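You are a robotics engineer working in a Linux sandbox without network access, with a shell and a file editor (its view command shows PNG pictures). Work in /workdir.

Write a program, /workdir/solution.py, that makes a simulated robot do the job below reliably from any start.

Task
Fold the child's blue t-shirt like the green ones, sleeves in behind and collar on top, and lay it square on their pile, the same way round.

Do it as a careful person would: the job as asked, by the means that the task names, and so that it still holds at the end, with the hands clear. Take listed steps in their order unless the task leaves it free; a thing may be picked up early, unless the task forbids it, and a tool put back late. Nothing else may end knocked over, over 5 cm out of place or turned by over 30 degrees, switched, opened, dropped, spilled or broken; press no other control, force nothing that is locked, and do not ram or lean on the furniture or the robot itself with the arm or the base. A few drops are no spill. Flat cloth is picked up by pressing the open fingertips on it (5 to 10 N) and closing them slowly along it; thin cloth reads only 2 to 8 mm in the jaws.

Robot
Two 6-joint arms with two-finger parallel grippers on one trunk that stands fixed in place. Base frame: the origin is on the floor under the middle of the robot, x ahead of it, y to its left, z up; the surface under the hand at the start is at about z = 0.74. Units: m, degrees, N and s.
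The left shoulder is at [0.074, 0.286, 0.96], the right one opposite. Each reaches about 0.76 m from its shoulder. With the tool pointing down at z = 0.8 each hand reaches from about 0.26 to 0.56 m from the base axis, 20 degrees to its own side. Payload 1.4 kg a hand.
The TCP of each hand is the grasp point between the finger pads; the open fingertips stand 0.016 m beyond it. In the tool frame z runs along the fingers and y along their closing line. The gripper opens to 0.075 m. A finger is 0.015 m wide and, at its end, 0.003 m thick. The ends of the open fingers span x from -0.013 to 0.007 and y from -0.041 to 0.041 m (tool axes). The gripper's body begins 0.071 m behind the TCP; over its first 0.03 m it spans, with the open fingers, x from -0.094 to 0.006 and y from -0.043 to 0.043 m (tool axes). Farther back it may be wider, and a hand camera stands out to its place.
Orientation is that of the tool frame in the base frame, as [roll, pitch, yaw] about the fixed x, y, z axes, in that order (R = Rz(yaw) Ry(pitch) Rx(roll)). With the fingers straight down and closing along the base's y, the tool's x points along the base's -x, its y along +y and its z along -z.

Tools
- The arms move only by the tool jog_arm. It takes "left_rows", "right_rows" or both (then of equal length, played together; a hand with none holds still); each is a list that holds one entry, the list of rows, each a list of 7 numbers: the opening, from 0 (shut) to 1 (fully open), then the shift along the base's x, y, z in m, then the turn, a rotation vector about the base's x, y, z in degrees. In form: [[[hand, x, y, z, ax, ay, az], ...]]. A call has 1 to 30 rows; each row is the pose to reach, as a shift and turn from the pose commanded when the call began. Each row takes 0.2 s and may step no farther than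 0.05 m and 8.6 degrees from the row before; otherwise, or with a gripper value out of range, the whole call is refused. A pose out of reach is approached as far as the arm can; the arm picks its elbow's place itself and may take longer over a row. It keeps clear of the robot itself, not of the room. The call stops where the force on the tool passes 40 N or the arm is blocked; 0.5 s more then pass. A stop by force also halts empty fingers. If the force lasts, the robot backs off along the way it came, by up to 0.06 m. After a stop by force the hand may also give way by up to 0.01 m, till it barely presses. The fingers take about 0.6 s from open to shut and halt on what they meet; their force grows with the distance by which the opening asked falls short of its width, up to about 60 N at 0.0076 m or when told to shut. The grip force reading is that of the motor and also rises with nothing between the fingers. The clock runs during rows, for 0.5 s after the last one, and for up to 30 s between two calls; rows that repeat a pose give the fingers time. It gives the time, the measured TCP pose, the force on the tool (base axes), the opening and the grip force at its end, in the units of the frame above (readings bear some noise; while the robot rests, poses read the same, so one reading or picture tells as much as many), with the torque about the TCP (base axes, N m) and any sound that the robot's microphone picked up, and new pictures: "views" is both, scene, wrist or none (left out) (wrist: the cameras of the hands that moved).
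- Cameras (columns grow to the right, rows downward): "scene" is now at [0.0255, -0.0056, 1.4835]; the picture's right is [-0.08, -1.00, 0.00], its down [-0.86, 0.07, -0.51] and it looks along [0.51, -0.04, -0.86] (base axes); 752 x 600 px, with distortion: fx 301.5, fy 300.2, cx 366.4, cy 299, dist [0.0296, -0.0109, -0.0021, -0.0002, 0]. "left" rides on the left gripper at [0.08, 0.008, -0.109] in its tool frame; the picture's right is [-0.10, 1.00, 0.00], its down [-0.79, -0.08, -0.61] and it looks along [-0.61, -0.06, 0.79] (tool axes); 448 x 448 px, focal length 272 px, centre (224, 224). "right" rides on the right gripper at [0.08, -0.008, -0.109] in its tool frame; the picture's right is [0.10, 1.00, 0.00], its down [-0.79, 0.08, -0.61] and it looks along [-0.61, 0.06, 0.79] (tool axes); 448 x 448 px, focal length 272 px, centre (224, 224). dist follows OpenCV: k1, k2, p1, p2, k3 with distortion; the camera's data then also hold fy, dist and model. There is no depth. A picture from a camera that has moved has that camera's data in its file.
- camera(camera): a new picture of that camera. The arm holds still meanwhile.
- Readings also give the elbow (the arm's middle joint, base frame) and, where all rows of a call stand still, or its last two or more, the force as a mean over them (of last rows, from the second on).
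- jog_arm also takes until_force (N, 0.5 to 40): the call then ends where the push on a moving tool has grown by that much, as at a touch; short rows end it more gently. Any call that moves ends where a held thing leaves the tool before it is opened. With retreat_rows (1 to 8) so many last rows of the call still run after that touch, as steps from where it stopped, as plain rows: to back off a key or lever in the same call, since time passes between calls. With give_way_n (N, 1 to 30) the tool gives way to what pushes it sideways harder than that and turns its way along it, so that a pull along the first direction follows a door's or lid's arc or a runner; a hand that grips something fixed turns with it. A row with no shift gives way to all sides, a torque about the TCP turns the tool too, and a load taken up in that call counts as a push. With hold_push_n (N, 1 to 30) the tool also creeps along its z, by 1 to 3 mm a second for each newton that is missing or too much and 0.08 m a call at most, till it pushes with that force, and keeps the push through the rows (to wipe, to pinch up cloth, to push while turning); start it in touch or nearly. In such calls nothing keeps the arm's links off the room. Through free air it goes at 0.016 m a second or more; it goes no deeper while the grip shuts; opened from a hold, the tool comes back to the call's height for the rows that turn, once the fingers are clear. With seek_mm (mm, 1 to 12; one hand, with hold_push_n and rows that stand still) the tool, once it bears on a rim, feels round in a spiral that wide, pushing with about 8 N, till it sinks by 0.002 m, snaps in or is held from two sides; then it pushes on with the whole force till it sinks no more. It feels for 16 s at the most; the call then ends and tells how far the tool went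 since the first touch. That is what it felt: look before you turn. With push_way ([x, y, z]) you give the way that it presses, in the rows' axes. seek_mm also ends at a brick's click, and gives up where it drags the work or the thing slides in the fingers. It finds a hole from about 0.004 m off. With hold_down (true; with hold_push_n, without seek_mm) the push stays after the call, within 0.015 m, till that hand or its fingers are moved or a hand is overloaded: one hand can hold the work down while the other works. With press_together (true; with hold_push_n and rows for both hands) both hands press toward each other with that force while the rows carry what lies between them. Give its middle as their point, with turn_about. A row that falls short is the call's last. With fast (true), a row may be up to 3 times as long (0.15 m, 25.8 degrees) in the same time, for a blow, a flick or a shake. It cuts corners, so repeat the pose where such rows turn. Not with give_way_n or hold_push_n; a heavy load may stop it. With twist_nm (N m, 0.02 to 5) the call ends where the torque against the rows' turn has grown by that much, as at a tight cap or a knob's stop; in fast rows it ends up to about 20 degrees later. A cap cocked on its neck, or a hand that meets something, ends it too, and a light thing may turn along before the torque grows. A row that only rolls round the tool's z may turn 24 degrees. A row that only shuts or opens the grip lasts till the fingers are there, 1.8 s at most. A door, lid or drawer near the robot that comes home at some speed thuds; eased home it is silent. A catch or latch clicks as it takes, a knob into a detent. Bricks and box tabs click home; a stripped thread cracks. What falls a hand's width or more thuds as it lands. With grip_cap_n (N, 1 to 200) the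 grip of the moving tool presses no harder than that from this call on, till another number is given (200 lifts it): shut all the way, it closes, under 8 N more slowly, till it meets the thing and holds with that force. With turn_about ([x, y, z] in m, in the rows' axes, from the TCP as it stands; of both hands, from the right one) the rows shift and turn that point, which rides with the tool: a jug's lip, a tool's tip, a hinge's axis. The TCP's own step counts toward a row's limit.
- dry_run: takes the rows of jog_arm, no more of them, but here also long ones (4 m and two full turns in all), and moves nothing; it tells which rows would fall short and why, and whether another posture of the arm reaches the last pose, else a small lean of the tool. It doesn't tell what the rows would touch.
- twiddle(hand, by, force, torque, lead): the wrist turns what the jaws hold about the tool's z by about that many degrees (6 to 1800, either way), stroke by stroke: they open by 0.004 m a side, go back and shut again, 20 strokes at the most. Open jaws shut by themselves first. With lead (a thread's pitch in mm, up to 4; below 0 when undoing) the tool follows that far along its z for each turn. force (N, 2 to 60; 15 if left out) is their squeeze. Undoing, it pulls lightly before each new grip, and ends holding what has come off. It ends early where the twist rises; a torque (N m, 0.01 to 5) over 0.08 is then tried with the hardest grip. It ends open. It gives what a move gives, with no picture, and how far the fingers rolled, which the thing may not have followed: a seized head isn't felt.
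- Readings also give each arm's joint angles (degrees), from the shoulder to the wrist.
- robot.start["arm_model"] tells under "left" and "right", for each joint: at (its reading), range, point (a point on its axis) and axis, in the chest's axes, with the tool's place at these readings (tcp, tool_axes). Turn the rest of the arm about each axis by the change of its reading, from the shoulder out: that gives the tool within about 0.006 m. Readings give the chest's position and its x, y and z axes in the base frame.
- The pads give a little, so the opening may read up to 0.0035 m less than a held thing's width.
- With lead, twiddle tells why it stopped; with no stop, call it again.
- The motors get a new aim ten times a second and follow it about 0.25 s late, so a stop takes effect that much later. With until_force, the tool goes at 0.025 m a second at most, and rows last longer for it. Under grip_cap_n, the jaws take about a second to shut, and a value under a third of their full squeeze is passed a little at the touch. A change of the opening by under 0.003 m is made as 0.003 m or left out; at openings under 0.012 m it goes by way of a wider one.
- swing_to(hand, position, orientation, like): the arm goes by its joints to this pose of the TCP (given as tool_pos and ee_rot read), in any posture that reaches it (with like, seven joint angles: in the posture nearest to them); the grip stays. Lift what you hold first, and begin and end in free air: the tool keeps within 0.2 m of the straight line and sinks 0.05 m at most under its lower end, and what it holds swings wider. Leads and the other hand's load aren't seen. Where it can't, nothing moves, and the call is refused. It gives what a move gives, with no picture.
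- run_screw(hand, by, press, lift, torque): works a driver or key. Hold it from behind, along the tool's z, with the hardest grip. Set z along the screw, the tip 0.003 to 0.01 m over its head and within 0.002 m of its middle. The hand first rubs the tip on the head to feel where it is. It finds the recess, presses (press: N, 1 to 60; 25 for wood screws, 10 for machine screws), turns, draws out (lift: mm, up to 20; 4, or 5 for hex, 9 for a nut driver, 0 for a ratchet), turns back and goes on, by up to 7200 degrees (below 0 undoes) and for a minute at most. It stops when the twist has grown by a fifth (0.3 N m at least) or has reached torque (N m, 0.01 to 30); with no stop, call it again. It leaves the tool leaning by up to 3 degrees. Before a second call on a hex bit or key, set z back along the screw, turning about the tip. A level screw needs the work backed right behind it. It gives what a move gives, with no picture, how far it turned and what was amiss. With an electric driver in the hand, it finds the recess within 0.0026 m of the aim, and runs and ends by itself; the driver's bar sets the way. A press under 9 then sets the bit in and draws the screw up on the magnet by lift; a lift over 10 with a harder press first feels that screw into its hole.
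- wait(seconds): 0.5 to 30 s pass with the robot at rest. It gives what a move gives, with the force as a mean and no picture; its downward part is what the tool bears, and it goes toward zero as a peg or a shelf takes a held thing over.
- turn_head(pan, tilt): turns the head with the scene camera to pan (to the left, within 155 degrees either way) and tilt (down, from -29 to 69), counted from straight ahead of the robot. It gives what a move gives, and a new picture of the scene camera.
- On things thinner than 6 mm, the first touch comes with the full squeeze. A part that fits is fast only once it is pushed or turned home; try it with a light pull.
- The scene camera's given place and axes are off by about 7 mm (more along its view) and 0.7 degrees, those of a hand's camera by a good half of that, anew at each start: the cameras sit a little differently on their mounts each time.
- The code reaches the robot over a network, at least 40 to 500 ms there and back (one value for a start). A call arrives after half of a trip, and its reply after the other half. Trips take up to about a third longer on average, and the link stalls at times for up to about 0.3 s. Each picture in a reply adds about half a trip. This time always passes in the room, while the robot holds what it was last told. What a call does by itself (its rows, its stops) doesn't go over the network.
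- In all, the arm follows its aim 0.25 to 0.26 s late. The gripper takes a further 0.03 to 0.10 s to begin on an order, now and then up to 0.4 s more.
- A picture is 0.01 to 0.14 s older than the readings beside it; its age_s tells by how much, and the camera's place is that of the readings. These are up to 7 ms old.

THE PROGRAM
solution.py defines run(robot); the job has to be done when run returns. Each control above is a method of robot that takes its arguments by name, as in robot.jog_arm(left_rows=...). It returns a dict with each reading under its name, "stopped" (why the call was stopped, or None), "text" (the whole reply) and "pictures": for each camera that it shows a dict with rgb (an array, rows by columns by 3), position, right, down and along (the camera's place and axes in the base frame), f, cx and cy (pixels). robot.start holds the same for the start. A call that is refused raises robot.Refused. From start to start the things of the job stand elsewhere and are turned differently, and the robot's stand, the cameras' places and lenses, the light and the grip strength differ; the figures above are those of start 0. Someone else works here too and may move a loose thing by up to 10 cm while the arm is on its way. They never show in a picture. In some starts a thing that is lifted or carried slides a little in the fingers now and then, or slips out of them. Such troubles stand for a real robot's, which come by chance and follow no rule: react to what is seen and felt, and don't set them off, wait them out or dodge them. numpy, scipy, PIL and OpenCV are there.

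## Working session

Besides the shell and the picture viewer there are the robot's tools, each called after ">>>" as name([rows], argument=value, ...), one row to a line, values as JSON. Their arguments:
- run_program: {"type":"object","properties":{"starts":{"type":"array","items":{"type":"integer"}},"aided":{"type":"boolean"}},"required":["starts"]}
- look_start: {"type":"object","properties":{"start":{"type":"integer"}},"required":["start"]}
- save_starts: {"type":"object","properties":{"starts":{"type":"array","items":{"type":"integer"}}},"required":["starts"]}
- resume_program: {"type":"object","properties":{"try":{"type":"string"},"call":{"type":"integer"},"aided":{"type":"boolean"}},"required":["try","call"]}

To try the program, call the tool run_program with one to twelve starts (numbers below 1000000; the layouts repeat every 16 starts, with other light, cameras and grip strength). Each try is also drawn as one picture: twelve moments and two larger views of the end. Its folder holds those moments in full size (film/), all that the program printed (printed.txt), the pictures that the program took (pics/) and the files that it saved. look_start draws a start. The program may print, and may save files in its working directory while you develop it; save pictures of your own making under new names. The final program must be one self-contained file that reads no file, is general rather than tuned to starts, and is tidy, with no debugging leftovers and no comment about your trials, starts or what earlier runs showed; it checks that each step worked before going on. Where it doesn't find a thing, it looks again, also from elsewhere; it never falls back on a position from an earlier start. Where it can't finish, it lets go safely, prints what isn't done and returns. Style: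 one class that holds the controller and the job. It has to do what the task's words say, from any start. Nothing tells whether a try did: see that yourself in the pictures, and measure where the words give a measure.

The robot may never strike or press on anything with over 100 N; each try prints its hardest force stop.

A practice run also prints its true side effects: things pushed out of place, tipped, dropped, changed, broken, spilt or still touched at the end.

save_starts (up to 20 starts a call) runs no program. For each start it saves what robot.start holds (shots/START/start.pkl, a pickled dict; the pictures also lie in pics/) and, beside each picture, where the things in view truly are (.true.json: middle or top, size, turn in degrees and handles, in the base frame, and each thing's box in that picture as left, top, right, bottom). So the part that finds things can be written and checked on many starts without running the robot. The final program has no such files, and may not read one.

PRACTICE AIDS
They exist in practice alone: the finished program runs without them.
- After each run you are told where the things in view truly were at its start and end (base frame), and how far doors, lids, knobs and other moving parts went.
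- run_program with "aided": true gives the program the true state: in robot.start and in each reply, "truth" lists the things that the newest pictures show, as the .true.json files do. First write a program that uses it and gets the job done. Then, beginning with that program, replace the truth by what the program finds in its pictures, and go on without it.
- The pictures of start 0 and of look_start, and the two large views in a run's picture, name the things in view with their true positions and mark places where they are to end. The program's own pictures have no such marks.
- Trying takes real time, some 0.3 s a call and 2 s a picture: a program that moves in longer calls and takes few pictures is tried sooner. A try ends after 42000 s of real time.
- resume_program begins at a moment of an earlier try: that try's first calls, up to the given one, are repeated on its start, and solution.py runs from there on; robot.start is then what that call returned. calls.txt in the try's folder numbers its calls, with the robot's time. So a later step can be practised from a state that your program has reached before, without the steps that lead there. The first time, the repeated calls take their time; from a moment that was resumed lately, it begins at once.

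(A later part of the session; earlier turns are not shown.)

```bash
cd /workdir && du -sh runs && wc -l src/*.py && cat src/a_head.py src/b_arms.py
```

```text
3.7G	runs
  135 src/a_head.py
  262 src/b_arms.py
  240 src/c_sight.py
  147 src/d_fit.py
  206 src/e_spread.py
  149 src/f_fold.py
  241 src/g_pile.py
   80 src/h_job.py
    4 src/z_run.py
 1464 total
"""Folds the blue t-shirt and lays it on the pile of green ones."""
import itertools
import math
import re
from collections import namedtuple

import cv2
import numpy as np
from scipy.ndimage import map_coordinates
from scipy.optimize import least_squares
from scipy.spatial.transform import Rotation

HANDS = ("left", "right")
SIDE = {"left": 1, "right": -1}
OTHER = {"left": "right", "right": "left"}
ARM_BASE = {"left": np.array([0.06, 0.3]), "right": np.array([0.06, -0.3])}
PLATE = np.array([0.15, 0.41, 0.885])
TABLE = 0.74
PILE_TOP = TABLE + 0.042
UP = np.array([0.0, 0.0, 1.0])
FINGERTIP = np.array([-0.003, 0.0, 0.016])
WRIST = np.array([-0.044, 0.0, -0.1663])
JAW = 0.075
# How far from its base an arm pinches well.
REACH = 0.66
# Balls (tool frame, radius) that cover fingers, gripper body, wrist and hand camera.
HAND_BALLS = np.array([
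    [-0.004, 0, 0.004, 0.018], [-0.02, 0, -0.04, 0.04], [-0.044, 0, -0.085, 0.06],
    [-0.044, 0, -0.13, 0.035], [-0.044, 0, -0.166, 0.04], [0.085, 0, -0.112, 0.022],
    [0.04, 0, -0.12, 0.012]])
BODY_CORNERS = np.array([[x, y, -0.071] for x in (-0.094, 0.006) for y in (-0.043, 0.043)])

# The shirt lying flat, as (toward the hem, across). One half: neck point, sleeve top, sleeve bottom, armpit, hem corner.
HALF_PATTERN = np.array([[-0.21, 0.05], [-0.122, 0.236], [-0.038, 0.197], [-0.045, 0.152], [0.213, 0.15]])
PATTERN = np.r_[HALF_PATTERN, HALF_PATTERN[::-1] * [1, -1], [[-0.195, 0]]]
NECK, SLEEVE, CUFF, ARMPIT, HEM = ([k, 9 - k] for k in range(5))
FOLD_COST = 0.12
HANG = 1.19
# Length and width of a folded shirt, and how far from the middle the sides are folded to give that width.
FOLDED = np.array([0.229, 0.189])
SLEEVE_FOLD = 0.098
HEM_FOLD = 0.091
# How far beyond the hem the shoulders are laid.
OVERLAP = 0.03
VIEWS = [(0, 58), (-25, 62), (25, 62), (0, 45)]
# Postures of the left hand, like those of the work, that are shown to the camera: x, y, heading and lean.
POSTURES = [(0.48, 0.45, 10, 0), (0.66, 0.4, -10, 45), (0.66, 0.28, -30, 45), (0.66, 0.25, -60, 50), (0.5, 0.08, -90, 30),
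            (0.3, 0.04, -90, 65), (0.48, 0.1, -70, 0), (0.34, 0.24, -10, 0), (0.3, 0.34, -10, 15), (0.54, 0.28, 90, 30)]
# Hangs to spread the shirt in one attempt, the flaw accepted in each attempt, and seconds after which the last begins.
TURNS = 14
ALLOWED_FLAWS = (0.9, 0.95, 1.0, 1.0, 1.2, np.inf, np.inf)
PATIENCE = 1800

# The middle of a folded shirt and the bearing of its collar.
Place = namedtuple("Place", "centre heading")
# The places along which the pile is pushed, the edge that is pushed, where along it, and how the hand is held.
Push = namedtuple("Push", "places face aside style")
# The hand's heading against the push, its lean, the greatest slant at which it doesn't slip, and a cost.
Style = namedtuple("Style", "facing lean slant cost")
PUSH_STYLES = (Style(180, -10, 21, 0.3), Style(0, 47, 12, 0.9))


def norm(v):
    return np.linalg.norm(v, axis=-1)


def unit(degrees):
    return np.array([math.cos(math.radians(degrees)), math.sin(math.radians(degrees))])


def axes(heading):
    """Columns along and across the heading."""
    return np.c_[unit(heading), unit(heading + 90)]


def bearing(v):
    return math.degrees(math.atan2(v[1], v[0]))


def wrap(degrees, period=360):
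    return (degrees + period / 2) % period - period / 2


def at(p, z):
    return np.array([p[0], p[1], z])


def turn(axis, degrees):
    return cv2.Rodrigues(np.multiply(axis, math.radians(degrees)))[0]


def tool(heading=0.0, lean=0.0):
    """Fingers down, leant toward the heading and closing across it."""
    return turn(UP, heading) @ turn([0, 1, 0], -lean) @ np.diag([-1.0, 1, -1])


def project(cam, points):
    d = np.asarray(points, float) - cam["position"]
    z = np.maximum(d @ np.array(cam["along"]), 1e-3)
    x, y = d @ np.array(cam["right"]) / z, d @ np.array(cam["down"]) / z
    if "dist" in cam:
        k1, k2, p1, p2, k3 = cam["dist"]
        r2 = np.minimum(x * x + y * y, 4)
        g = 1 + k1 * r2 + k2 * r2 ** 2 + k3 * r2 ** 3
        x, y = (x * g + 2 * p1 * x * y + p2 * (r2 + 2 * x * x),
                y * g + p1 * (r2 + 2 * y * y) + 2 * p2 * x * y)
    return np.stack([cam["cx"] + cam["f"] * x, cam["cy"] + cam.get("fy", cam["f"]) * y], -1)


def on_plane(cam, pixels, z):
    lens = np.array([[cam["f"], 0, cam["cx"]], [0, cam.get("fy", cam["f"]), cam["cy"]], [0, 0, 1.0]])
    xy = cv2.undistortPoints(np.asarray(pixels, float).reshape(-1, 1, 2), lens,
                             np.array(cam.get("dist", np.zeros(5)), float)).reshape(-1, 2)
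    ray = xy[:, :1] * cam["right"] + xy[:, 1:] * cam["down"] + cam["along"]
    length = (z - cam["position"][2]) / np.minimum(ray[:, 2], -0.05)
    return (cam["position"] + ray * length[:, None])[:, :2]


class ShirtFolder:
    """Controller and job."""

    def __init__(self, robot):
        self.robot = robot
        self.reading = robot.start
        self.opening = {hand: 1.0 for hand in HANDS}
        self.joint_error = {hand: np.zeros(6) for hand in HANDS}
        self.camera_error = np.zeros(6)
        self.aim = {hand: self.pose(hand) for hand in HANDS}
        self.table = self.pile = self.home = self.cam = None
        self.origin = self.front = None
        self.heading = 0.0
        self.released = {hand: np.zeros(2) for hand in HANDS}
        self.missed, self.jammed = [], []
        self.random = np.random.default_rng(0)

    # ---------------------------------------------------------------- arm model

    @staticmethod
    def azimuth(hand, p):
        return bearing(np.asarray(p)[:2] - ARM_BASE[hand])

    @staticmethod
    def joints(hand, tip, frame):
        """The six joint angles for a fingertip pose, and how far the arm is stretched."""
        x, y, z = (tip + frame @ (WRIST - FINGERTIP) - at(ARM_BASE[hand], 0.96)).tolist()
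        swing = math.atan2(y, x)
        c, s = math.cos(swing), math.sin(swing)
        out, across, up = (np.array([[c, s, 0], [-s, c, 0], [0, 0, 1]]) @ frame).tolist()
        yaw, pitch = math.asin(max(-1, min(1, across[2]))), math.atan2(out[2], -up[2])
        c, s = math.cos(pitch), math.sin(pitch)
        roll = math.atan2(c * out[1] + s * up[1], -c * out[0] - s * up[0])
        r, h = math.hypot(x, y) - 0.02 - 0.074 * s, z + 0.074 * c
        stretch, upper, fore = math.hypot(r, h), 0.264, 0.2522
        d, line = max(0.05, min(stretch, upper + fore - 1e-6)), math.atan2(r, h)
        shoulder = line - math.acos((upper ** 2 + d * d - fore ** 2) / (2 * upper * d))
        elbow = line + math.acos((fore ** 2 + d * d - upper ** 2) / (2 * fore * d)) + 0.2402 - shoulder
        return np.degrees([swing, shoulder, elbow, math.pi - pitch - shoulder - elbow, yaw, roll]), stretch

    def converted(self, hand, pose, way):
        """A pose as the motors read it turned into the true one (way 1), or the reverse (way -1)."""
        q = self.joints(hand, *pose[:2])[0] + way * self.joint_error[hand]
        slopes, lengths = np.radians([90, q[1], q[1] + q[2], q[1:4].sum()]) - [0, 0, 0.2402, 0], [0.02, 0.264, 0.2522, 0.074]
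        frame = tool(q[0], 180 - q[1:4].sum()) @ turn([1, 0, 0], -q[4]) @ turn(UP, q[5])
        wrist = at(ARM_BASE[hand] + np.sin(slopes) @ lengths * unit(q[0]), 0.96 + np.cos(slopes) @ lengths)
        return wrist + frame @ (FINGERTIP - WRIST), frame, *pose[2:]

    def slack(self, hand, tip, frame):
        """About how many degrees a pose lies inside the arm's limits."""
        q, stretch = self.joints(hand, tip, frame)
        q, longest = q - self.joint_error[hand], 0.512 - 0.0007 * max(self.joint_error[hand][2], 0)
        return min((longest - stretch) * 500, 140 - abs(q[0]), 118 - q[1], q[1] + 88, 170 - q[2],
                   88 - abs(q[3]), 80 - abs(q[4]), 118 - abs(q[5]))

    def leant(self, hand, tip, frame, margin=4, heading=None):
        """The frame, leant (outward, or toward a heading) no more than it takes to reach the tip."""
        axis = at(unit((self.azimuth(hand, tip) if heading is None else heading) - 90), 0)
        best, most = frame, -np.inf
        for lean in sorted(range(-60, 111, 2), key=lambda a: abs(a - 0.1)):
            candidate = turn(axis, lean) @ frame
            slack = self.slack(hand, tip, candidate)
            if slack >= margin:
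                return candidate
            if slack > most:
                best, most = candidate, slack
        return best

    def balls(self, hand, tip, frame):
        """Balls that cover the hand and the arm."""
        q, _ = self.joints(hand, tip, frame)
        out = at(unit(q[0]), 0)

        def link(degrees):
            return out * np.sin(np.radians(degrees)) + UP * np.cos(np.radians(degrees))

        shoulder = at(ARM_BASE[hand], 0.96) + 0.02 * out
        elbow = shoulder + 0.264 * link(q[1])
        crook = elbow + 0.06 * link(q[1] + q[2] - 90)
        wrist = crook + 0.245 * link(q[1] + q[2])
        centres = tip + (HAND_BALLS[:, :3] - FINGERTIP) @ frame.T
        arm = [(centres[4] + 0.045 * link(q[1:4].sum() - 90), 0.04), (wrist, 0.048), (elbow, 0.05),
               ((elbow + shoulder) / 2, 0.04)] + [(wrist + (crook - wrist) * k / 4, 0.04) for k in (1, 2, 3, 4)]
        return np.r_[np.c_[centres, HAND_BALLS[:, 3]], [[*centre, radius] for centre, radius in arm]]

    def clearance(self, poses):
        """The least room between the arms, the robot's mounting plate and the table."""
        left, right = (self.balls(hand, at(tip, max(tip[2], TABLE)), frame)
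                       for hand, (tip, frame, *_) in {**self.aim, **poses}.items())
        both = np.r_[left[1:9], right[1:9]]
        arms = (norm(left[:, None, :3] - right[None, :, :3]) - left[:, None, 3] - right[None, :, 3]).min()
        plate = norm(np.maximum(np.abs(both[:, :3] - (PLATE[2] - 0.015) * UP) - at(PLATE, 0.015), 0)) - both[:, 3]
        rear = np.r_[left[4:9], right[4:9]]
        return min(arms - 0.02, plate.min(), (rear[:, 2] - rear[:, 3]).min() - TABLE)

    @staticmethod
    def nudged(tip, frame):
        """A tip in the air, shifted a little where the hand would graze the table or the mounting plate."""
        centres, radii = tip + (HAND_BALLS[2:, :3] - FINGERTIP) @ frame.T, HAND_BALLS[2:, 3]
        apart = norm(np.maximum(np.abs(centres[:, 1:] - [0, PLATE[2] - 0.015]) - [PLATE[1], 0.015], 0))
        ahead = (PLATE[0] + np.sqrt(np.abs(radii ** 2 - apart ** 2)) - centres[:, 0])[apart < radii].max(initial=0)
        up = TABLE - (centres[2:, 2] - radii[2:]).min()
        return tip + np.clip([ahead, 0, up], 0, 0.02) * (tip[2] > TABLE + 0.005)

    # ---------------------------------------------------------------- moving

    def pose(self, hand):
        """Where the fingertips truly are, and the tool's frame."""
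        frame = Rotation.from_euler("xyz", self.reading[hand + "_ee_rot"], degrees=True).as_matrix()
        return self.converted(hand, (self.reading[hand + "_tool_pos"] + frame @ FINGERTIP, frame), 1)

    def tip(self, hand):
        return self.pose(hand)[0]

    def holds(self, hand):
        return self.opening[hand] == 0 and 0.0008 < self.reading[hand + "_gripper_width"] < 0.025

    def between(self, hand, a, b, share):
        """A pose on the way from a to b; big turns go round the way that the wrist can."""
        change = Rotation.from_matrix(b[1] @ a[1].T).as_rotvec(degrees=True)
        if norm(change) > 90:
            ends = [self.joints(hand, *pose[:2])[0][5] for pose in (a, b)]
            middle = self.joints(hand, (a[0] + b[0]) / 2, turn(change, 0.5) @ a[1])[0][5]
            if abs(middle - np.mean(ends)) > 100:
                change *= 1 - 360 / norm(change)
        return a[0] + (b[0] - a[0]) * share, turn(change, share) @ a[1], b[2]

    def rows(self, ways, step=0.044):
        """Cuts ways, lists of (tip, frame[, opening[, rows]]) for each hand, into reachable rows."""
        def count(a, b, shift, degrees):
            change = np.degrees(Rotation.from_matrix(b[1] @ a[1].T).magnitude())
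            return math.ceil(max(norm(b[0] - a[0] - (b[1] - a[1]) @ FINGERTIP) / shift, change / degrees, 1))

        def split(a, b):
            if all(count(self.converted(hand, a[hand], -1), self.converted(hand, b[hand], -1), 0.0495, 8.5) == 1
                   for hand in ways):
                return [b]
            middle = {hand: self.between(hand, a[hand], b[hand], 0.5) for hand in ways}
            return split(a, middle) + split(middle, b)

        rows = [{hand: (*self.aim[hand], self.opening[hand]) for hand in ways}]
        for stage in zip(*ways.values()):
            start, goal, least = rows[-1], {}, 1
            for hand, (tip, frame, *more) in zip(ways, stage):
                opening = more[0] if more and more[0] is not None else start[hand][2]
                goal[hand] = (np.asarray(tip, float), self.leant(hand, tip, frame, 2), opening)
                least = max([least] + more[1:])
            n = max([least] + [count(start[hand], goal[hand], step, 8) for hand in ways])
            for k in range(1, n + 1):
                row = {}
                for hand in ways:
                    tip, frame, opening = self.between(hand, start[hand], goal[hand], k / n)
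                    frame = self.leant(hand, tip, frame, 1)
                    row[hand] = (self.nudged(tip, frame), frame, opening)
                rows += split(rows[-1], row)
        return rows[1:]

    def orders(self, rows):
        """The rows as the robot takes them."""
        orders = {}
        for hand in rows[0]:
            (tip0, frame0), table, last = self.converted(hand, self.aim[hand], -1), [], np.zeros(3)
            for tip, frame, opening in (self.converted(hand, row[hand], -1) for row in rows):
                change = Rotation.from_matrix(frame @ frame0.T).as_rotvec(degrees=True)
                last = change * (1 - 360 / norm(change)) if norm(change - last) > 180 else change
                table.append([float(opening), *(tip - tip0 - (frame - frame0) @ FINGERTIP).tolist(), *last.tolist()])
            orders[hand + "_rows"] = [table]
        return orders

    def move(self, ways, step=0.044, **options):
        """Plays the ways, less than half a turn in each call; tells whether the arms got through them."""
        rows = self.rows(ways, step)
        while rows:
            batch = list(itertools.takewhile(
                lambda row: all(np.trace(row[hand][1] @ self.aim[hand][1].T) > -0.9 for hand in row), rows[:30]))
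            orders, rows = self.orders(batch), rows[len(batch):]
            for hand, (tip, frame, opening) in batch[-1].items():
                self.aim[hand], self.opening[hand] = (tip, frame), opening
            self.reading = self.robot.jog_arm(**orders, **options)
            short = re.search(r"out of reach.*?row (\d+)", self.reading["text"])
            if self.reading["stopped"] or short and int(short[1]) < len(batch):
                for hand in ways:
                    self.aim[hand] = self.pose(hand)
                    if (width := self.reading[hand + "_gripper_width"]) > 0.012:
                        self.opening[hand] = min(1.0, width / JAW)
                return False
        return True

    @staticmethod
    def rest_pose(hand):
        return np.array([0.2, 0.55 * SIDE[hand], 0.98]), tool(60 * SIDE[hand], 10)

    def way_to_rest(self, hand, tip, frame):
        high = max(tip[2] + 0.01, 0.87)
        middle, turned, _ = self.between(hand, (at(tip, high), frame, 0), (*self.rest_pose(hand), 0), 0.5)
        middle[0] = max(middle[0], 0.32)
        return [(at(tip, high), frame), (middle, turned), self.rest_pose(hand)]

    def rest(self, *hands):
        """Takes the hands up and out of the scene camera's view, one by one if they are in each other's way."""
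        for group in [hands] + [[hand] for hand in hands] * 2:
            group = [hand for hand in group if norm(self.aim[hand][0] - self.rest_pose(hand)[0]) > 0.03]
            if group:
                self.move({hand: self.way_to_rest(hand, *self.aim[hand]) for hand in group})
        for hand in hands:
            if norm(self.tip(hand) - self.aim[hand][0]) > 0.006:
                self.aim[hand] = self.pose(hand)

    def is_free(self, ways):
        """Whether the arms can follow the ways without meeting the table, the robot or each other."""
        rows = self.rows(ways)
        if any(self.clearance(row) < -0.01 or min(self.slack(hand, *row[hand][:2]) for hand in row) < -1
               for row in rows):
            return False
        stride = math.ceil(len(rows) / 29)
        sample = rows[stride - 1:-1:stride] + rows[-1:]
        try:
            return "fall short" not in self.robot.dry_run(**self.orders(sample))["text"]
        except self.robot.Refused:
            return False

    def grips(self, hand, p, closing, heading):
        """Poses that pinch at p with level fingertips, with their costs, best first.

        The jaws should close along the first bearing, and the hand should have the heading.
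        """
        tip, found = at(p, TABLE), []
        for way, lean in itertools.product(self.azimuth(hand, p) + np.arange(-110, 111, 10), (0, 24)):
            frame = self.leant(hand, tip + 0.02 * UP, tool(way, lean), 5, way)
            camera = tip + frame @ (HAND_BALLS[5, :3] - FINGERTIP)
            if self.slack(hand, tip, frame) > 2 and camera[2] - HAND_BALLS[5, 3] > TABLE + 0.003:
                cost = abs(wrap(way + 90 - closing, 180)) + 0.3 * abs(wrap(way - heading)) + 40 * (1 + frame[2, 2])
                found.append((cost, (tip, frame)))
        return sorted(found, key=lambda grip: grip[0])

    def way_to(self, hand, tip, frame, opening):
        near, turned, _ = self.between(hand, (*self.aim[hand], opening), (tip, frame, opening), 0.8)
        middle, halfway, _ = self.between(hand, (*self.aim[hand], opening), (tip, frame, opening), 0.45)
        high = max(0.89, tip[2] + 0.1)
        return [(np.maximum(middle, [0.32, -1, high]), halfway, opening),
                (np.maximum(near, [min(0.28, tip[0]), -1, high]), turned),
                (tip + 0.07 * UP, frame), (tip + 0.02 * UP, frame)]

    def pressed(self, hand, tip, push):
        """Where to aim so that the soft arm presses on the tip's place with about that force."""
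        depth = push * norm(tip[:2] - ARM_BASE[hand]) / 170
        return tip - at(unit(self.azimuth(hand, tip)), 0) * (0.65 * depth + 0.004) + UP * (0.003 - depth)

    def can_pinch(self, poses, then):
        """Whether the hands can pinch at the poses and go on along their ways."""
        return self.is_free({hand: self.way_to(hand, tip, frame, 0.5) + [(self.pressed(hand, tip, 5), frame, None, 3)]
                             + then[hand] for hand, (tip, frame) in poses.items()})

    def pinch(self, poses, opening=0.5, push=5.0):
        """Presses the open fingertips on the cloth and shuts them slowly along it; tells whether all hands hold."""
        ways = {hand: self.way_to(hand, tip, frame, opening) for hand, (tip, frame) in poses.items()}
        if (not self.move(ways) or any(norm(self.tip(hand) - self.aim[hand][0]) > 0.02 for hand in poses)
                or self.has_moved(self.blue)):
            return False
        for hand, (tip, frame) in poses.items():
            widths = [opening] * 2 + [opening * max(k, 0) / 6 for k in range(6, -2, -1)]
            ways[hand] = [(self.pressed(hand, tip, 0), frame)] + [
                (self.pressed(hand, tip, push) + 0.0025 * UP * (k % 2), frame, width) for k, width in enumerate(widths)]
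        return self.move(ways) and all(map(self.holds, poses))

    def carry(self, ways, step=0.044):
        """Moves what the hands hold; tells whether they got through with it."""
        return self.move(ways, step) and all(map(self.holds, ways))

    def let_go(self, sweeps, opening=0.22):
        """Opens a little, strokes the cloth's edge flat along each hand's sweep and goes to rest."""
        ways = {}
        for hand, sweep in sweeps.items():
            tip, frame = self.aim[hand]
            end = tip + at(sweep, 0.002)
            ways[hand] = [(tip, frame, opening, 2), (end, frame, None, 2)] + self.way_to_rest(hand, end, frame)
            self.released[hand] = tip[:2]
        self.move(ways)
        self.rest(*sweeps)
```

```bash
cd /workdir && cat src/c_sight.py src/d_fit.py
```

```text
    # ---------------------------------------------------------------- seeing

    @staticmethod
    def corrected(cam, error):
        """The camera shifted and turned by the error, which is given in its own axes."""
        frame = np.array([cam["right"], cam["down"], cam["along"]])
        right, down, along = Rotation.from_rotvec(error[3:]).as_matrix() @ frame
        return dict(cam, position=cam["position"] + error[:3] @ frame, right=right, down=down, along=along)

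    def look(self):
        return self.corrected(self.robot.camera(camera="scene")["pictures"]["scene"], self.camera_error)

    @staticmethod
    def channels(cam):
        return np.moveaxis(cv2.GaussianBlur(cam["rgb"].astype(np.float32), (0, 0), 0.7), 2, 0)

    def blue(self, cam):
        r, g, b = self.channels(cam)
        return (b - r > np.minimum(0.12 * (b + r) + 3, 24)) & (b > g)

    def green(self, cam):
        r, g, b = self.channels(cam)
        mask = (g - r > 0.07 * (g + r) + 2) & (g - b > 0.07 * (g + b) + 2)
        return cv2.morphologyEx(mask.astype(np.uint8), cv2.MORPH_OPEN, np.ones((3, 3), np.uint8)) > 0

    @staticmethod
    def behind_plate(cam, points):
        """Which places on the table the robot's mounting plate hides."""
        eye = np.asarray(cam["position"])
        crossing = eye[:2] + (points - eye[:2]) * (eye[2] - PLATE[2]) / (eye[2] - TABLE)
        return (np.abs(crossing) < PLATE[:2] + 0.015).all(axis=-1)

    @staticmethod
    def contour(mask):
        """The border of the largest patch in pixels, or None."""
        found, _ = cv2.findContours(mask.astype(np.uint8), cv2.RETR_EXTERNAL, cv2.CHAIN_APPROX_NONE)
        largest = max(found, key=cv2.contourArea, default=None)
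        return largest[:, 0] if largest is not None and cv2.contourArea(largest) > 300 else None

    def outline(self, cam, z=TABLE + 0.005):
        border = self.contour(self.blue(cam))
        return None if border is None else on_plane(cam, border, z)

    @staticmethod
    def grid(centre, heading, size, cell):
        along, across = np.meshgrid(*(np.arange(s / 2, -s / 2, -cell) for s in size), indexing="ij")
        return centre + along[..., None] * unit(heading) + across[..., None] * unit(heading + 90)

    def top_view(self, cam, centre, heading, size, z, cell=0.002):
        """The picture as seen from above, with the heading up; size is (length, width)."""
        ground = self.grid(centre, heading, size, cell)
        pixels = project(cam, np.dstack([ground, np.full(ground.shape[:2], z)])).astype(np.float32)
        return cv2.remap(np.ascontiguousarray(cam["rgb"]), pixels[..., 0], pixels[..., 1],
                         cv2.INTER_CUBIC).astype(np.float32)

    @staticmethod
    def rectangle(points):
        """Centre, heading of the long side, length and width of the rectangle that most points lie on."""
        centre, size, heading = cv2.minAreaRect(points.astype(np.float32))

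        def misfit(x):
            local = np.abs((points - x[:2]) @ axes(x[2]))
            return (local - x[3:] / 2).max(axis=1)

        x = least_squares(misfit, [*centre, heading, *size], loss="cauchy", f_scale=0.003,
                          x_scale=[0.01, 0.01, 3, 0.01, 0.01]).x
        if x[3] < x[4]:
            x[2:] = x[2] + 90, x[4], x[3]
        return x[:2], wrap(x[2], 180), x[3], x[4]

    @staticmethod
    def extent(points, heading):
        """Centre, length and width of the box round the points, with half a pixel added on every side."""
        low, high = (points @ axes(heading)).min(axis=0), (points @ axes(heading)).max(axis=0)
        return axes(heading) @ (low + high) / 2, *(high - low + 0.004)

    def find_table(self, cam, inside):
        """The table's near edge as (inward heading, distance from the origin).

        It is the straight step from dark to light that lies nearest to the point inside. Where none shows, the
        table runs on behind the mounting plate.
        """
        cell, steps = 0.005, []
        for heading in np.arange(-70, 70.1, 1.0):
            window = inside - unit(heading) * 0.26, heading, (0.4, 0.8)
            level = np.log(self.top_view(cam, *window, TABLE, cell).mean(axis=2) + 10)
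            seen = ~self.behind_plate(cam, self.grid(*window, cell))[3:]
            step = (np.clip(level[:-3] - level[3:], -0.25, 0.25) * seen).sum(axis=1) / np.maximum(seen.sum(axis=1), 110)
            steps += [(step[k], heading, 0.06 + (k + 1.5) * cell) for k in np.flatnonzero(step > 0.12)]
        if not steps:
            return 0.0, PLATE[0] + 0.05
        nearest = min(gap for _, _, gap in steps)
        _, heading, gap = max(step for step in steps if step[2] < nearest + 0.02)
        return heading, inside @ unit(heading) - gap

    def find_pile(self, cam, expected=None):
        """The place of the green shirts, or None: a box that covers all the green and none of the bare table."""
        green = self.green(cam)
        patches, _ = cv2.findContours(green.astype(np.uint8), cv2.RETR_EXTERNAL, cv2.CHAIN_APPROX_NONE)
        patches = [patch[:, 0] for patch in patches
                   if len(patch) > (20 if expected else 100) and norm(on_plane(cam, patch, TABLE)).max() < 1.1]
        if not patches:
            return None
        seen = np.concatenate(patches)
        seen = seen[np.linspace(0, len(seen) - 1, 120).astype(int)]
        cloth = cv2.morphologyEx((green | self.blue(cam)).astype(np.uint8), cv2.MORPH_CLOSE, np.ones((5, 5), np.uint8))
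        plate = project(cam, PLATE * [[1, 1, 1], [1, -1, 1], [0, -1, 1], [0, 1, 1]])
        cv2.fillPoly(cloth, [plate.astype(np.int32)], 1)
        bare = cv2.distanceTransform(1 - cloth, cv2.DIST_L2, 5)
        ring = self.resample(np.array([[1, 1], [1, -1], [-1, -1], [-1, 1]]) * FOLDED / 2, 60)

        def misfit(x):
            rim = x[:2] + (ring - [0.006, 0]) @ axes(x[2]).T
            pixels = project(cam, [at(p, z) for z in (TABLE + 0.016, PILE_TOP - 0.008) for p in rim])
            hull = cv2.convexHull(pixels.astype(np.float32))
            return np.r_[[max(0, -cv2.pointPolygonTest(hull, pixel, True)) for pixel in seen.tolist()],
                         map_coordinates(bare, pixels.T[::-1], order=1, mode="nearest")]

        def slope(x):
            return np.transpose([(misfit(x + d) - misfit(x - d)) / (2 * d.sum()) for d in np.diag([0.001, 0.001, 0.3])])

        def fit(centre, heading):
            return least_squares(misfit, [*centre, heading], slope, loss="soft_l1", f_scale=1.5, x_scale=[0.01, 0.01, 3])

        centre, _, heading = cv2.minAreaRect(on_plane(cam, seen, TABLE + 0.03).astype(np.float32))
        if expected and self.is_loaded(cam, expected):
            stayed, moved = fit(*expected), fit(centre, expected.heading + wrap(heading - expected.heading, 90))
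            x = stayed.x if stayed.cost < moved.cost + 30 else moved.x
            return Place(x[:2], wrap(x[2] + 1.5))
        options = []
        for found, back in itertools.product((fit(centre, heading), fit(centre, heading + 90)), (0, 1)):
            place = Place(found.x[:2] - 0.012 * back * unit(found.x[2]), wrap(found.x[2] + 180 * back + 1.5))
            as_expected = unit(place.heading) @ unit(expected.heading) if expected else 0
            options.append((self.collar(cam, place) - 0.2 * math.log(found.cost + 50) + 0.1 * as_expected, place))
        return max(options, key=lambda option: option[0])[1]

    def collar(self, cam, place):
        """How clearly the dark arc of a collar shows where a pile at that place would have it."""
        view = self.top_view(cam, place.centre + 0.07 * unit(place.heading), place.heading, (0.09, 0.13), PILE_TOP - 0.01)
        arc = cv2.ellipse(np.zeros((16, 41), np.float32), (20, -14), (28, 22), 0, 0, 180, -1, 7)
        on_cloth = cv2.matchTemplate(np.float32(self.green({"rgb": view})), np.ones_like(arc), cv2.TM_CCORR) / arc.size
        match = cv2.matchTemplate(np.log(np.maximum(view[..., 1], 1)), arc, cv2.TM_CCOEFF_NORMED)
        return (match * on_cloth).max()

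    def is_loaded(self, cam, place):
        """Whether the blue shirt lies on a pile at that place."""
        return self.blue({"rgb": self.top_view(cam, *place, FOLDED - 0.06, PILE_TOP)}).mean() > 0.2

    def survey(self, z=TABLE + 0.005):
        """Looks with the hands at rest; gives the shirt's outline."""
        self.rest(*HANDS)
        self.cam = self.look()
        return self.outline(self.cam, z)

    def has_moved(self, colour):
        """Whether the colour now shows where it did not at the last survey."""
        before = cv2.dilate(colour(self.cam).astype(np.uint8), np.ones((9, 9), np.uint8))
        return np.count_nonzero(colour(self.look()) & (before == 0)) > 250

    def shows_print(self, cam):
        """Whether there is a light picture within the blue."""
        blue = self.blue(cam)
        border = self.contour(blue)
        if border is None:
            return False
        inner = cv2.erode(cv2.fillPoly(np.zeros(blue.shape, np.uint8), [border], 1), np.ones((5, 5), np.uint8)) > 0
        red = self.channels(cam)[0]
        return np.count_nonzero(inner & ~blue & (red > 1.5 * np.median(red[blue]))) > 40

    @staticmethod
    def pointing(cam, tip, frame):
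        """The fingertips' pixel and the way that they point in the picture."""
        way = project(cam, tip) - project(cam, tip - 0.04 * frame[:, 2])
        return project(cam, tip), way / norm(way)

    def stands_out(self, hand, tip, frame):
        """Whether the camera would see the fingertips well ahead of the rest of the hand."""
        pixel, way = self.pointing(self.cam, tip, frame)
        balls = np.r_[self.balls(hand, tip, frame)[2:], np.c_[tip + (BODY_CORNERS - FINGERTIP) @ frame.T, [0.008] * 4]]
        offsets = (project(self.cam, balls[:, :3]) - pixel) * norm(tip - self.cam["position"]) / self.cam["f"]
        return ((norm(offsets) > balls[:, 3] + 0.09) | (offsets @ way < -balls[:, 3] - 0.004)).all()

    def find_fingertips(self, cam, hand):
        """The shut fingertips' foremost point in the tool frame and its pixel, or None; the last survey is the backdrop."""
        tip, frame = self.pose(hand)
        expected, way = self.pointing(cam, tip, frame)
        grid = np.stack(np.meshgrid(*(c + np.arange(-24, 24.1, 0.25) for c in expected)), -1).astype(np.float32)
        ratio = cam["rgb"].max(axis=2).astype(np.float32) / np.maximum(self.cam["rgb"].max(axis=2), 1)
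        shade = cv2.remap(ratio, grid[..., 0], grid[..., 1], cv2.INTER_LINEAR)
        dark, light = np.percentile(shade, [2, 70])
        mask = (shade < (dark + light) / 2) & (norm(grid - expected) < 24)
        count, labels = cv2.connectedComponents(mask.astype(np.uint8))
        if count < 2 or dark > 0.6 * light:
            return None
        shank = norm(grid - expected + 12 * way) < 12
        pixels = grid[labels == max(range(1, count), key=lambda k: np.count_nonzero(shank & (labels == k)))]
        corner = np.clip((project(cam, tip + 0.006 * frame[:, 0]) - expected) @ way, -1, 1)
        point = np.array([0.001 + 0.004 * corner, -0.002 * SIDE[hand], -0.004])
        return point, pixels[pixels @ way > (pixels @ way).max() - 1.5].mean(axis=0)

    def show_hand(self, hand):
        """Shows the fingertips to the scene camera before a plain backdrop; gives poses, points and pixels."""
        level = self.cam["rgb"].max(axis=2)
        plain = (level > 0.55 * np.median(level)) & ~self.blue(self.cam) & ~self.green(self.cam)
        plain = cv2.erode(plain.astype(np.uint8), np.ones((25, 25), np.uint8))
        shifts, seen = sorted(np.mgrid[-8:9, -8:9].reshape(2, -1).T * 0.025, key=norm), []
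        for x, y, heading, lean in POSTURES:
            for tip in (at(shift + [x, y * SIDE[hand]], 0.85) for shift in shifts):
                if tip[0] < 0.27 or not map_coordinates(plain, project(self.cam, tip)[::-1, None], order=0)[0]:
                    continue
                pose = tip, self.leant(hand, tip, tool(heading * SIDE[hand], lean))
                way = {hand: [(*pose, 0.0), (*pose, 0.0, 2)]}
                if self.slack(hand, *pose) > 3 and self.stands_out(hand, *pose) and self.is_free(way):
                    if self.move(way) and (found := self.find_fingertips(self.look(), hand)):
                        seen.append((self.pose(hand), *found))
                    break
        self.rest(hand)
        return seen

    def calibrate(self):
        """Fits the scene camera's mounting error and the errors of the joints' readings."""
        seen = {hand: self.show_hand(hand) for hand in HANDS}

        def misfit(x):
            self.camera_error, self.joint_error = x[:6], dict(zip(HANDS, x[6:].reshape(2, 6)))
            cam = self.corrected(self.cam, x[:6])
            parts = [x / ([0.007, 0.007, 0.014] + [0.01] * 3 + [3, 3, 5, 8, 4, 4] * 2)]
            for hand in HANDS:
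                for pose, point, pixel in seen[hand]:
                    tip, frame = self.converted(hand, pose, 1)
                    parts.append(project(cam, tip + frame @ point) - pixel)
                for tip in (at(ARM_BASE[hand] + [reach, 0], TABLE) for reach in (0.32, 0.42)):
                    parts.append((self.converted(hand, (tip, tool()), 1)[0] - tip) / [0.008, 0.008, 0.0015])
            return np.concatenate(parts)

        x = np.zeros(18)
        for loss in ("soft_l1", "cauchy"):
            x = least_squares(misfit, x, loss=loss, f_scale=2, x_scale=[0.01] * 6 + [1] * 12).x
        misfit(x)
        self.aim = {hand: self.converted(hand, self.aim[hand], 1) for hand in HANDS}
    # ---------------------------------------------------------------- reading the shirt's outline

    @staticmethod
    def resample(outline, count):
        ring = np.r_[outline, outline[:1]]
        walked = np.r_[0, np.cumsum(norm(np.diff(ring, axis=0)))]
        marks = np.linspace(0, walked[-1], count, endpoint=False)
        return np.c_[np.interp(marks, walked, ring[:, 0]), np.interp(marks, walked, ring[:, 1])]

    @staticmethod
    def distance_field(polygon, cell=0.004, reach=0.6):
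        """A function that tells how far points (complex numbers) lie outside the polygon; negative inside."""
        origin, size = polygon.mean(axis=0) - reach, int(2 * reach / cell)
        corners = np.round((polygon - origin) / cell * 16).astype(np.int32)
        mask = cv2.fillPoly(np.zeros((size, size), np.uint8), [corners], 1, shift=4)
        field = (cv2.distanceTransform(1 - mask, cv2.DIST_L2, 5) - cv2.distanceTransform(mask, cv2.DIST_L2, 5)
                 + mask) * np.float32(cell)
        shift = np.complex64(complex(*(origin - cell / 2)))

        def distance(points):
            index = (points - shift) * np.float32(1 / cell)
            return field[np.clip(index.imag, 0, size - 1).astype(np.int32),
                         np.clip(index.real, 0, size - 1).astype(np.int32)]
        return distance

    def explain(self, outline, folds):
        """Ways in which the pattern, folded so many times, could give the outline: costs and landmarks, best first.

        A guess holds the pattern's place, turn and shrinking, and each fold's direction and offset from the hull.
        """
        middle = outline.mean(axis=0)
        rim = (self.resample(outline - middle, 60) @ [1, 1j]).astype(np.complex64)
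        in_pattern, in_outline = self.distance_field(PATTERN), self.distance_field(outline - middle)
        marks = (PATTERN @ [1, 1j]).astype(np.complex64)
        directions = np.exp(1j * np.radians(np.arange(360)))
        support = (((outline - middle) @ [1, 1j])[:, None] / directions).real.max(axis=0).astype(np.float32)

        def judge(x):
            place, spin = x[:, :1] + 1j * x[:, 1:2], np.exp(1j * x[:, 2:3])
            long, wide = 1 - np.abs(x[:, 3:4]), 1 - np.abs(x[:, 4:5])
            lines = [(np.exp(1j * x[:, k:k + 1]), x[:, k + 1:k + 2] + support[
                np.round(np.degrees(x[:, k:k + 1])).astype(int) % 360]) for k in range(5, 5 + 2 * folds, 2)]

            def outside(points, lines):
                if not lines:
                    local = (points - place) * spin.conj()
                    return in_pattern(local.real / long + 1j * (local.imag / wide))
                normal, offset = lines[-1]
                beyond = (points * normal.conj()).real - offset
                return np.maximum(beyond, np.minimum(outside(points, lines[:-1]),
                                                     outside(points - 2 * beyond * normal, lines[:-1])))

            found = place + spin * (marks.real * long + 1j * (marks.imag * wide))
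            for normal, offset in lines:
                found = found - 2 * np.maximum((found * normal.conj()).real - offset, 0) * normal
            cost = (np.log1p((outside(rim, lines) / 0.008) ** 2).mean(axis=1)
                    + 0.3 * np.log1p((np.maximum(in_outline(found), 0) / 0.01) ** 2).mean(axis=1)
                    + 0.1 * ((x[:, 3] / 0.08) ** 2 + (x[:, 4] / 0.14) ** 2) + FOLD_COST * folds)
            return cost, found

        random = np.random.default_rng(0)
        count = (1500, 6000, 14000, 14000)[folds]
        hull = cv2.convexHull(outline.astype(np.float32))[:, 0] @ [1, 1j]
        sides = np.roll(hull, -1) - hull
        x = np.zeros((count, 5 + 2 * folds), np.float32)
        x[:, :2] = random.normal(0, 0.06 if folds else 0.02, (count, 2))
        x[:, 2] = random.uniform(0, 2 * np.pi, count)
        x[:, 5::2] = random.choice(np.angle(sides / 1j), (count, folds), p=np.abs(sides) / np.abs(sides).sum())
        spread = np.array([0.02, 0.02, 0.12, 0.03, 0.04] + [0.08, 0.005] * folds, np.float32)
        cost = judge(x)[0]
        for keep, rounds, size in ((count // 4, 8, 1.2), (count // 12, 25, 0.8), (200, 60, 0.5), (60, 120, 0.2)):
            best = np.argsort(cost)[:keep]
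            x, cost = x[best], cost[best]
            for _ in range(rounds):
                step = random.standard_normal(x.shape, np.float32) * (random.random(x.shape) < 0.5)
                trial = x + step * spread * np.float32(size)
                new = judge(trial)[0]
                x[new < cost], cost = trial[new < cost], np.minimum(new, cost)
        cost, found = judge(x[np.argsort(cost)])
        return cost, np.dstack([found.real, found.imag]) + middle

    def guesses(self, outline):
        """Weights and landmarks of the likely ways in which the shirt lies, best first."""
        cost, marks = (np.concatenate(part) for part in zip(*(self.explain(outline, folds) for folds in range(4))))
        best = np.argsort(cost)[:80]
        weights = np.exp((cost.min() - cost[best]) / 0.05)
        return weights / weights.sum(), marks[best]

    def corners(self, outline):
        """The outline's outward corners, each with the bearing in which it points."""
        ring = self.resample(outline, int(cv2.arcLength(outline.astype(np.float32), True) / 0.004))
        behind, ahead = np.roll(ring, 7, axis=0), np.roll(ring, -7, axis=0)
        chord, bulge = ahead - behind, ring - (ahead + behind) / 2
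        outward = np.c_[chord[:, 1], -chord[:, 0]] * np.sign(cv2.contourArea(ring.astype(np.float32), True))
        height = (bulge * outward).sum(axis=1) / np.maximum(norm(chord), 1e-6)
        found = []
        for k in np.argsort(-height):
            if height[k] > 0.005 and all(norm(ring[k] - p) > 0.035 for p, _ in found):
                found.append((ring[k], bearing(outward[k])))
        return found

    def holds_to_try(self, outline, afresh):
        """Pairs of corners to hang the shirt from, best first, each with the chance that it is the hem."""
        worth = np.zeros((len(PATTERN), len(PATTERN)))
        for first, second, value in ((HEM, NECK + SLEEVE + CUFF, 0.2), (NECK, SLEEVE + CUFF, 0.3),
                                     ([1, 2], [4, 7, 8], 0.5), ([7, 8], [5], 0.5), ([4], [5], 1.0)):
            worth[np.ix_(first, second)] = worth[np.ix_(second, first)] = value
        weights, marks = self.guesses(outline)
        weights = weights * np.clip((cv2.contourArea(outline.astype(np.float32)) - 0.035) / 0.03, 0, 1)
        corners, pairs = self.corners(outline), []
        there = [np.exp(-(norm(marks - p) / 0.045) ** 2) for p, _ in corners]
        for (a, at_a), (b, at_b) in itertools.combinations(zip(corners, there), 2):
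            span = norm(a[0] - b[0])
            both = at_a[:, :, None] * at_b[:, None, :]
            hem = weights @ np.maximum(both[:, 4, 5], both[:, 5, 4])
            value = weights @ (both * worth).max(axis=(1, 2)) + 0.5 * span + self.random.normal(0, 0.01)
            again = all(min(norm(p - q) for q in self.released.values()) < 0.05 for p, _ in (a, b))
            if span > 0.09 and not (afresh and again):
                pairs.append((value - 0.25 * (again and hem < 0.5), hem, (a, b)))
        return [pair[1:] for pair in sorted(pairs, key=lambda pair: -pair[0])]

    def fit_flat(self, outline):
        """Neck and heading of the shirt lying flat with its collar near, and its flaw: under 1 if smooth and whole."""
        start = PATTERN - [PATTERN[0, 0], 0]
        edge = np.roll(start, -1, axis=0) - start

        def misfit(x, points):
            along, across = ((points - x[:2]) @ axes(x[2])).T
            offset = np.c_[along / (1 + x[3]), (across - x[5] * along) / (1 + x[4])][:, None] - start
            share = np.clip((offset * edge).sum(axis=2) / norm(edge) ** 2, 0, 1)
            return np.r_[norm(offset - share[..., None] * edge).min(axis=1), 0.1 * x[3:]]

        def fit(points, centre, heading):
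            return least_squares(misfit, [*centre, heading, 0, 0, 0], loss="cauchy", f_scale=0.005,
                                 x_scale=[0.01, 0.01, 3, 0.03, 0.03, 0.05], args=[points])

        rim, middle = self.resample(outline, 400), self.extent(outline, self.heading)[0]
        whole = min((fit(rim[::2], middle + axes(self.heading) @ [-0.21, across], self.heading + twist)
                     for twist in (-10, 10) for across in (-0.02, 0.02)), key=lambda result: result.cost).x
        neck = fit(rim[np.argsort(norm(rim - whole[:2]))[:44]], whole[:2], whole[2]).x[:2]
        heading = bearing(whole[:2] + axes(whole[2]) @ [0.33, 0.33 * whole[5]] - neck)
        body = np.log(self.top_view(self.cam, whole[:2] + 0.21 * unit(heading), heading, (0.3, 0.2), TABLE).sum(axis=2) + 1)
        wrinkles = np.abs(cv2.GaussianBlur(body, (0, 0), 1.5) - cv2.GaussianBlur(body, (0, 0), 6)).mean()
        stray = np.mean(misfit(whole, rim)[:-3] > 0.012)
        return neck, heading, max(wrinkles / 0.022, stray / 0.14, -whole[3] / 0.055, -whole[4] / 0.045,
                                  norm(neck - whole[:2]) / 0.025, norm(neck - self.origin) / 0.07)
```

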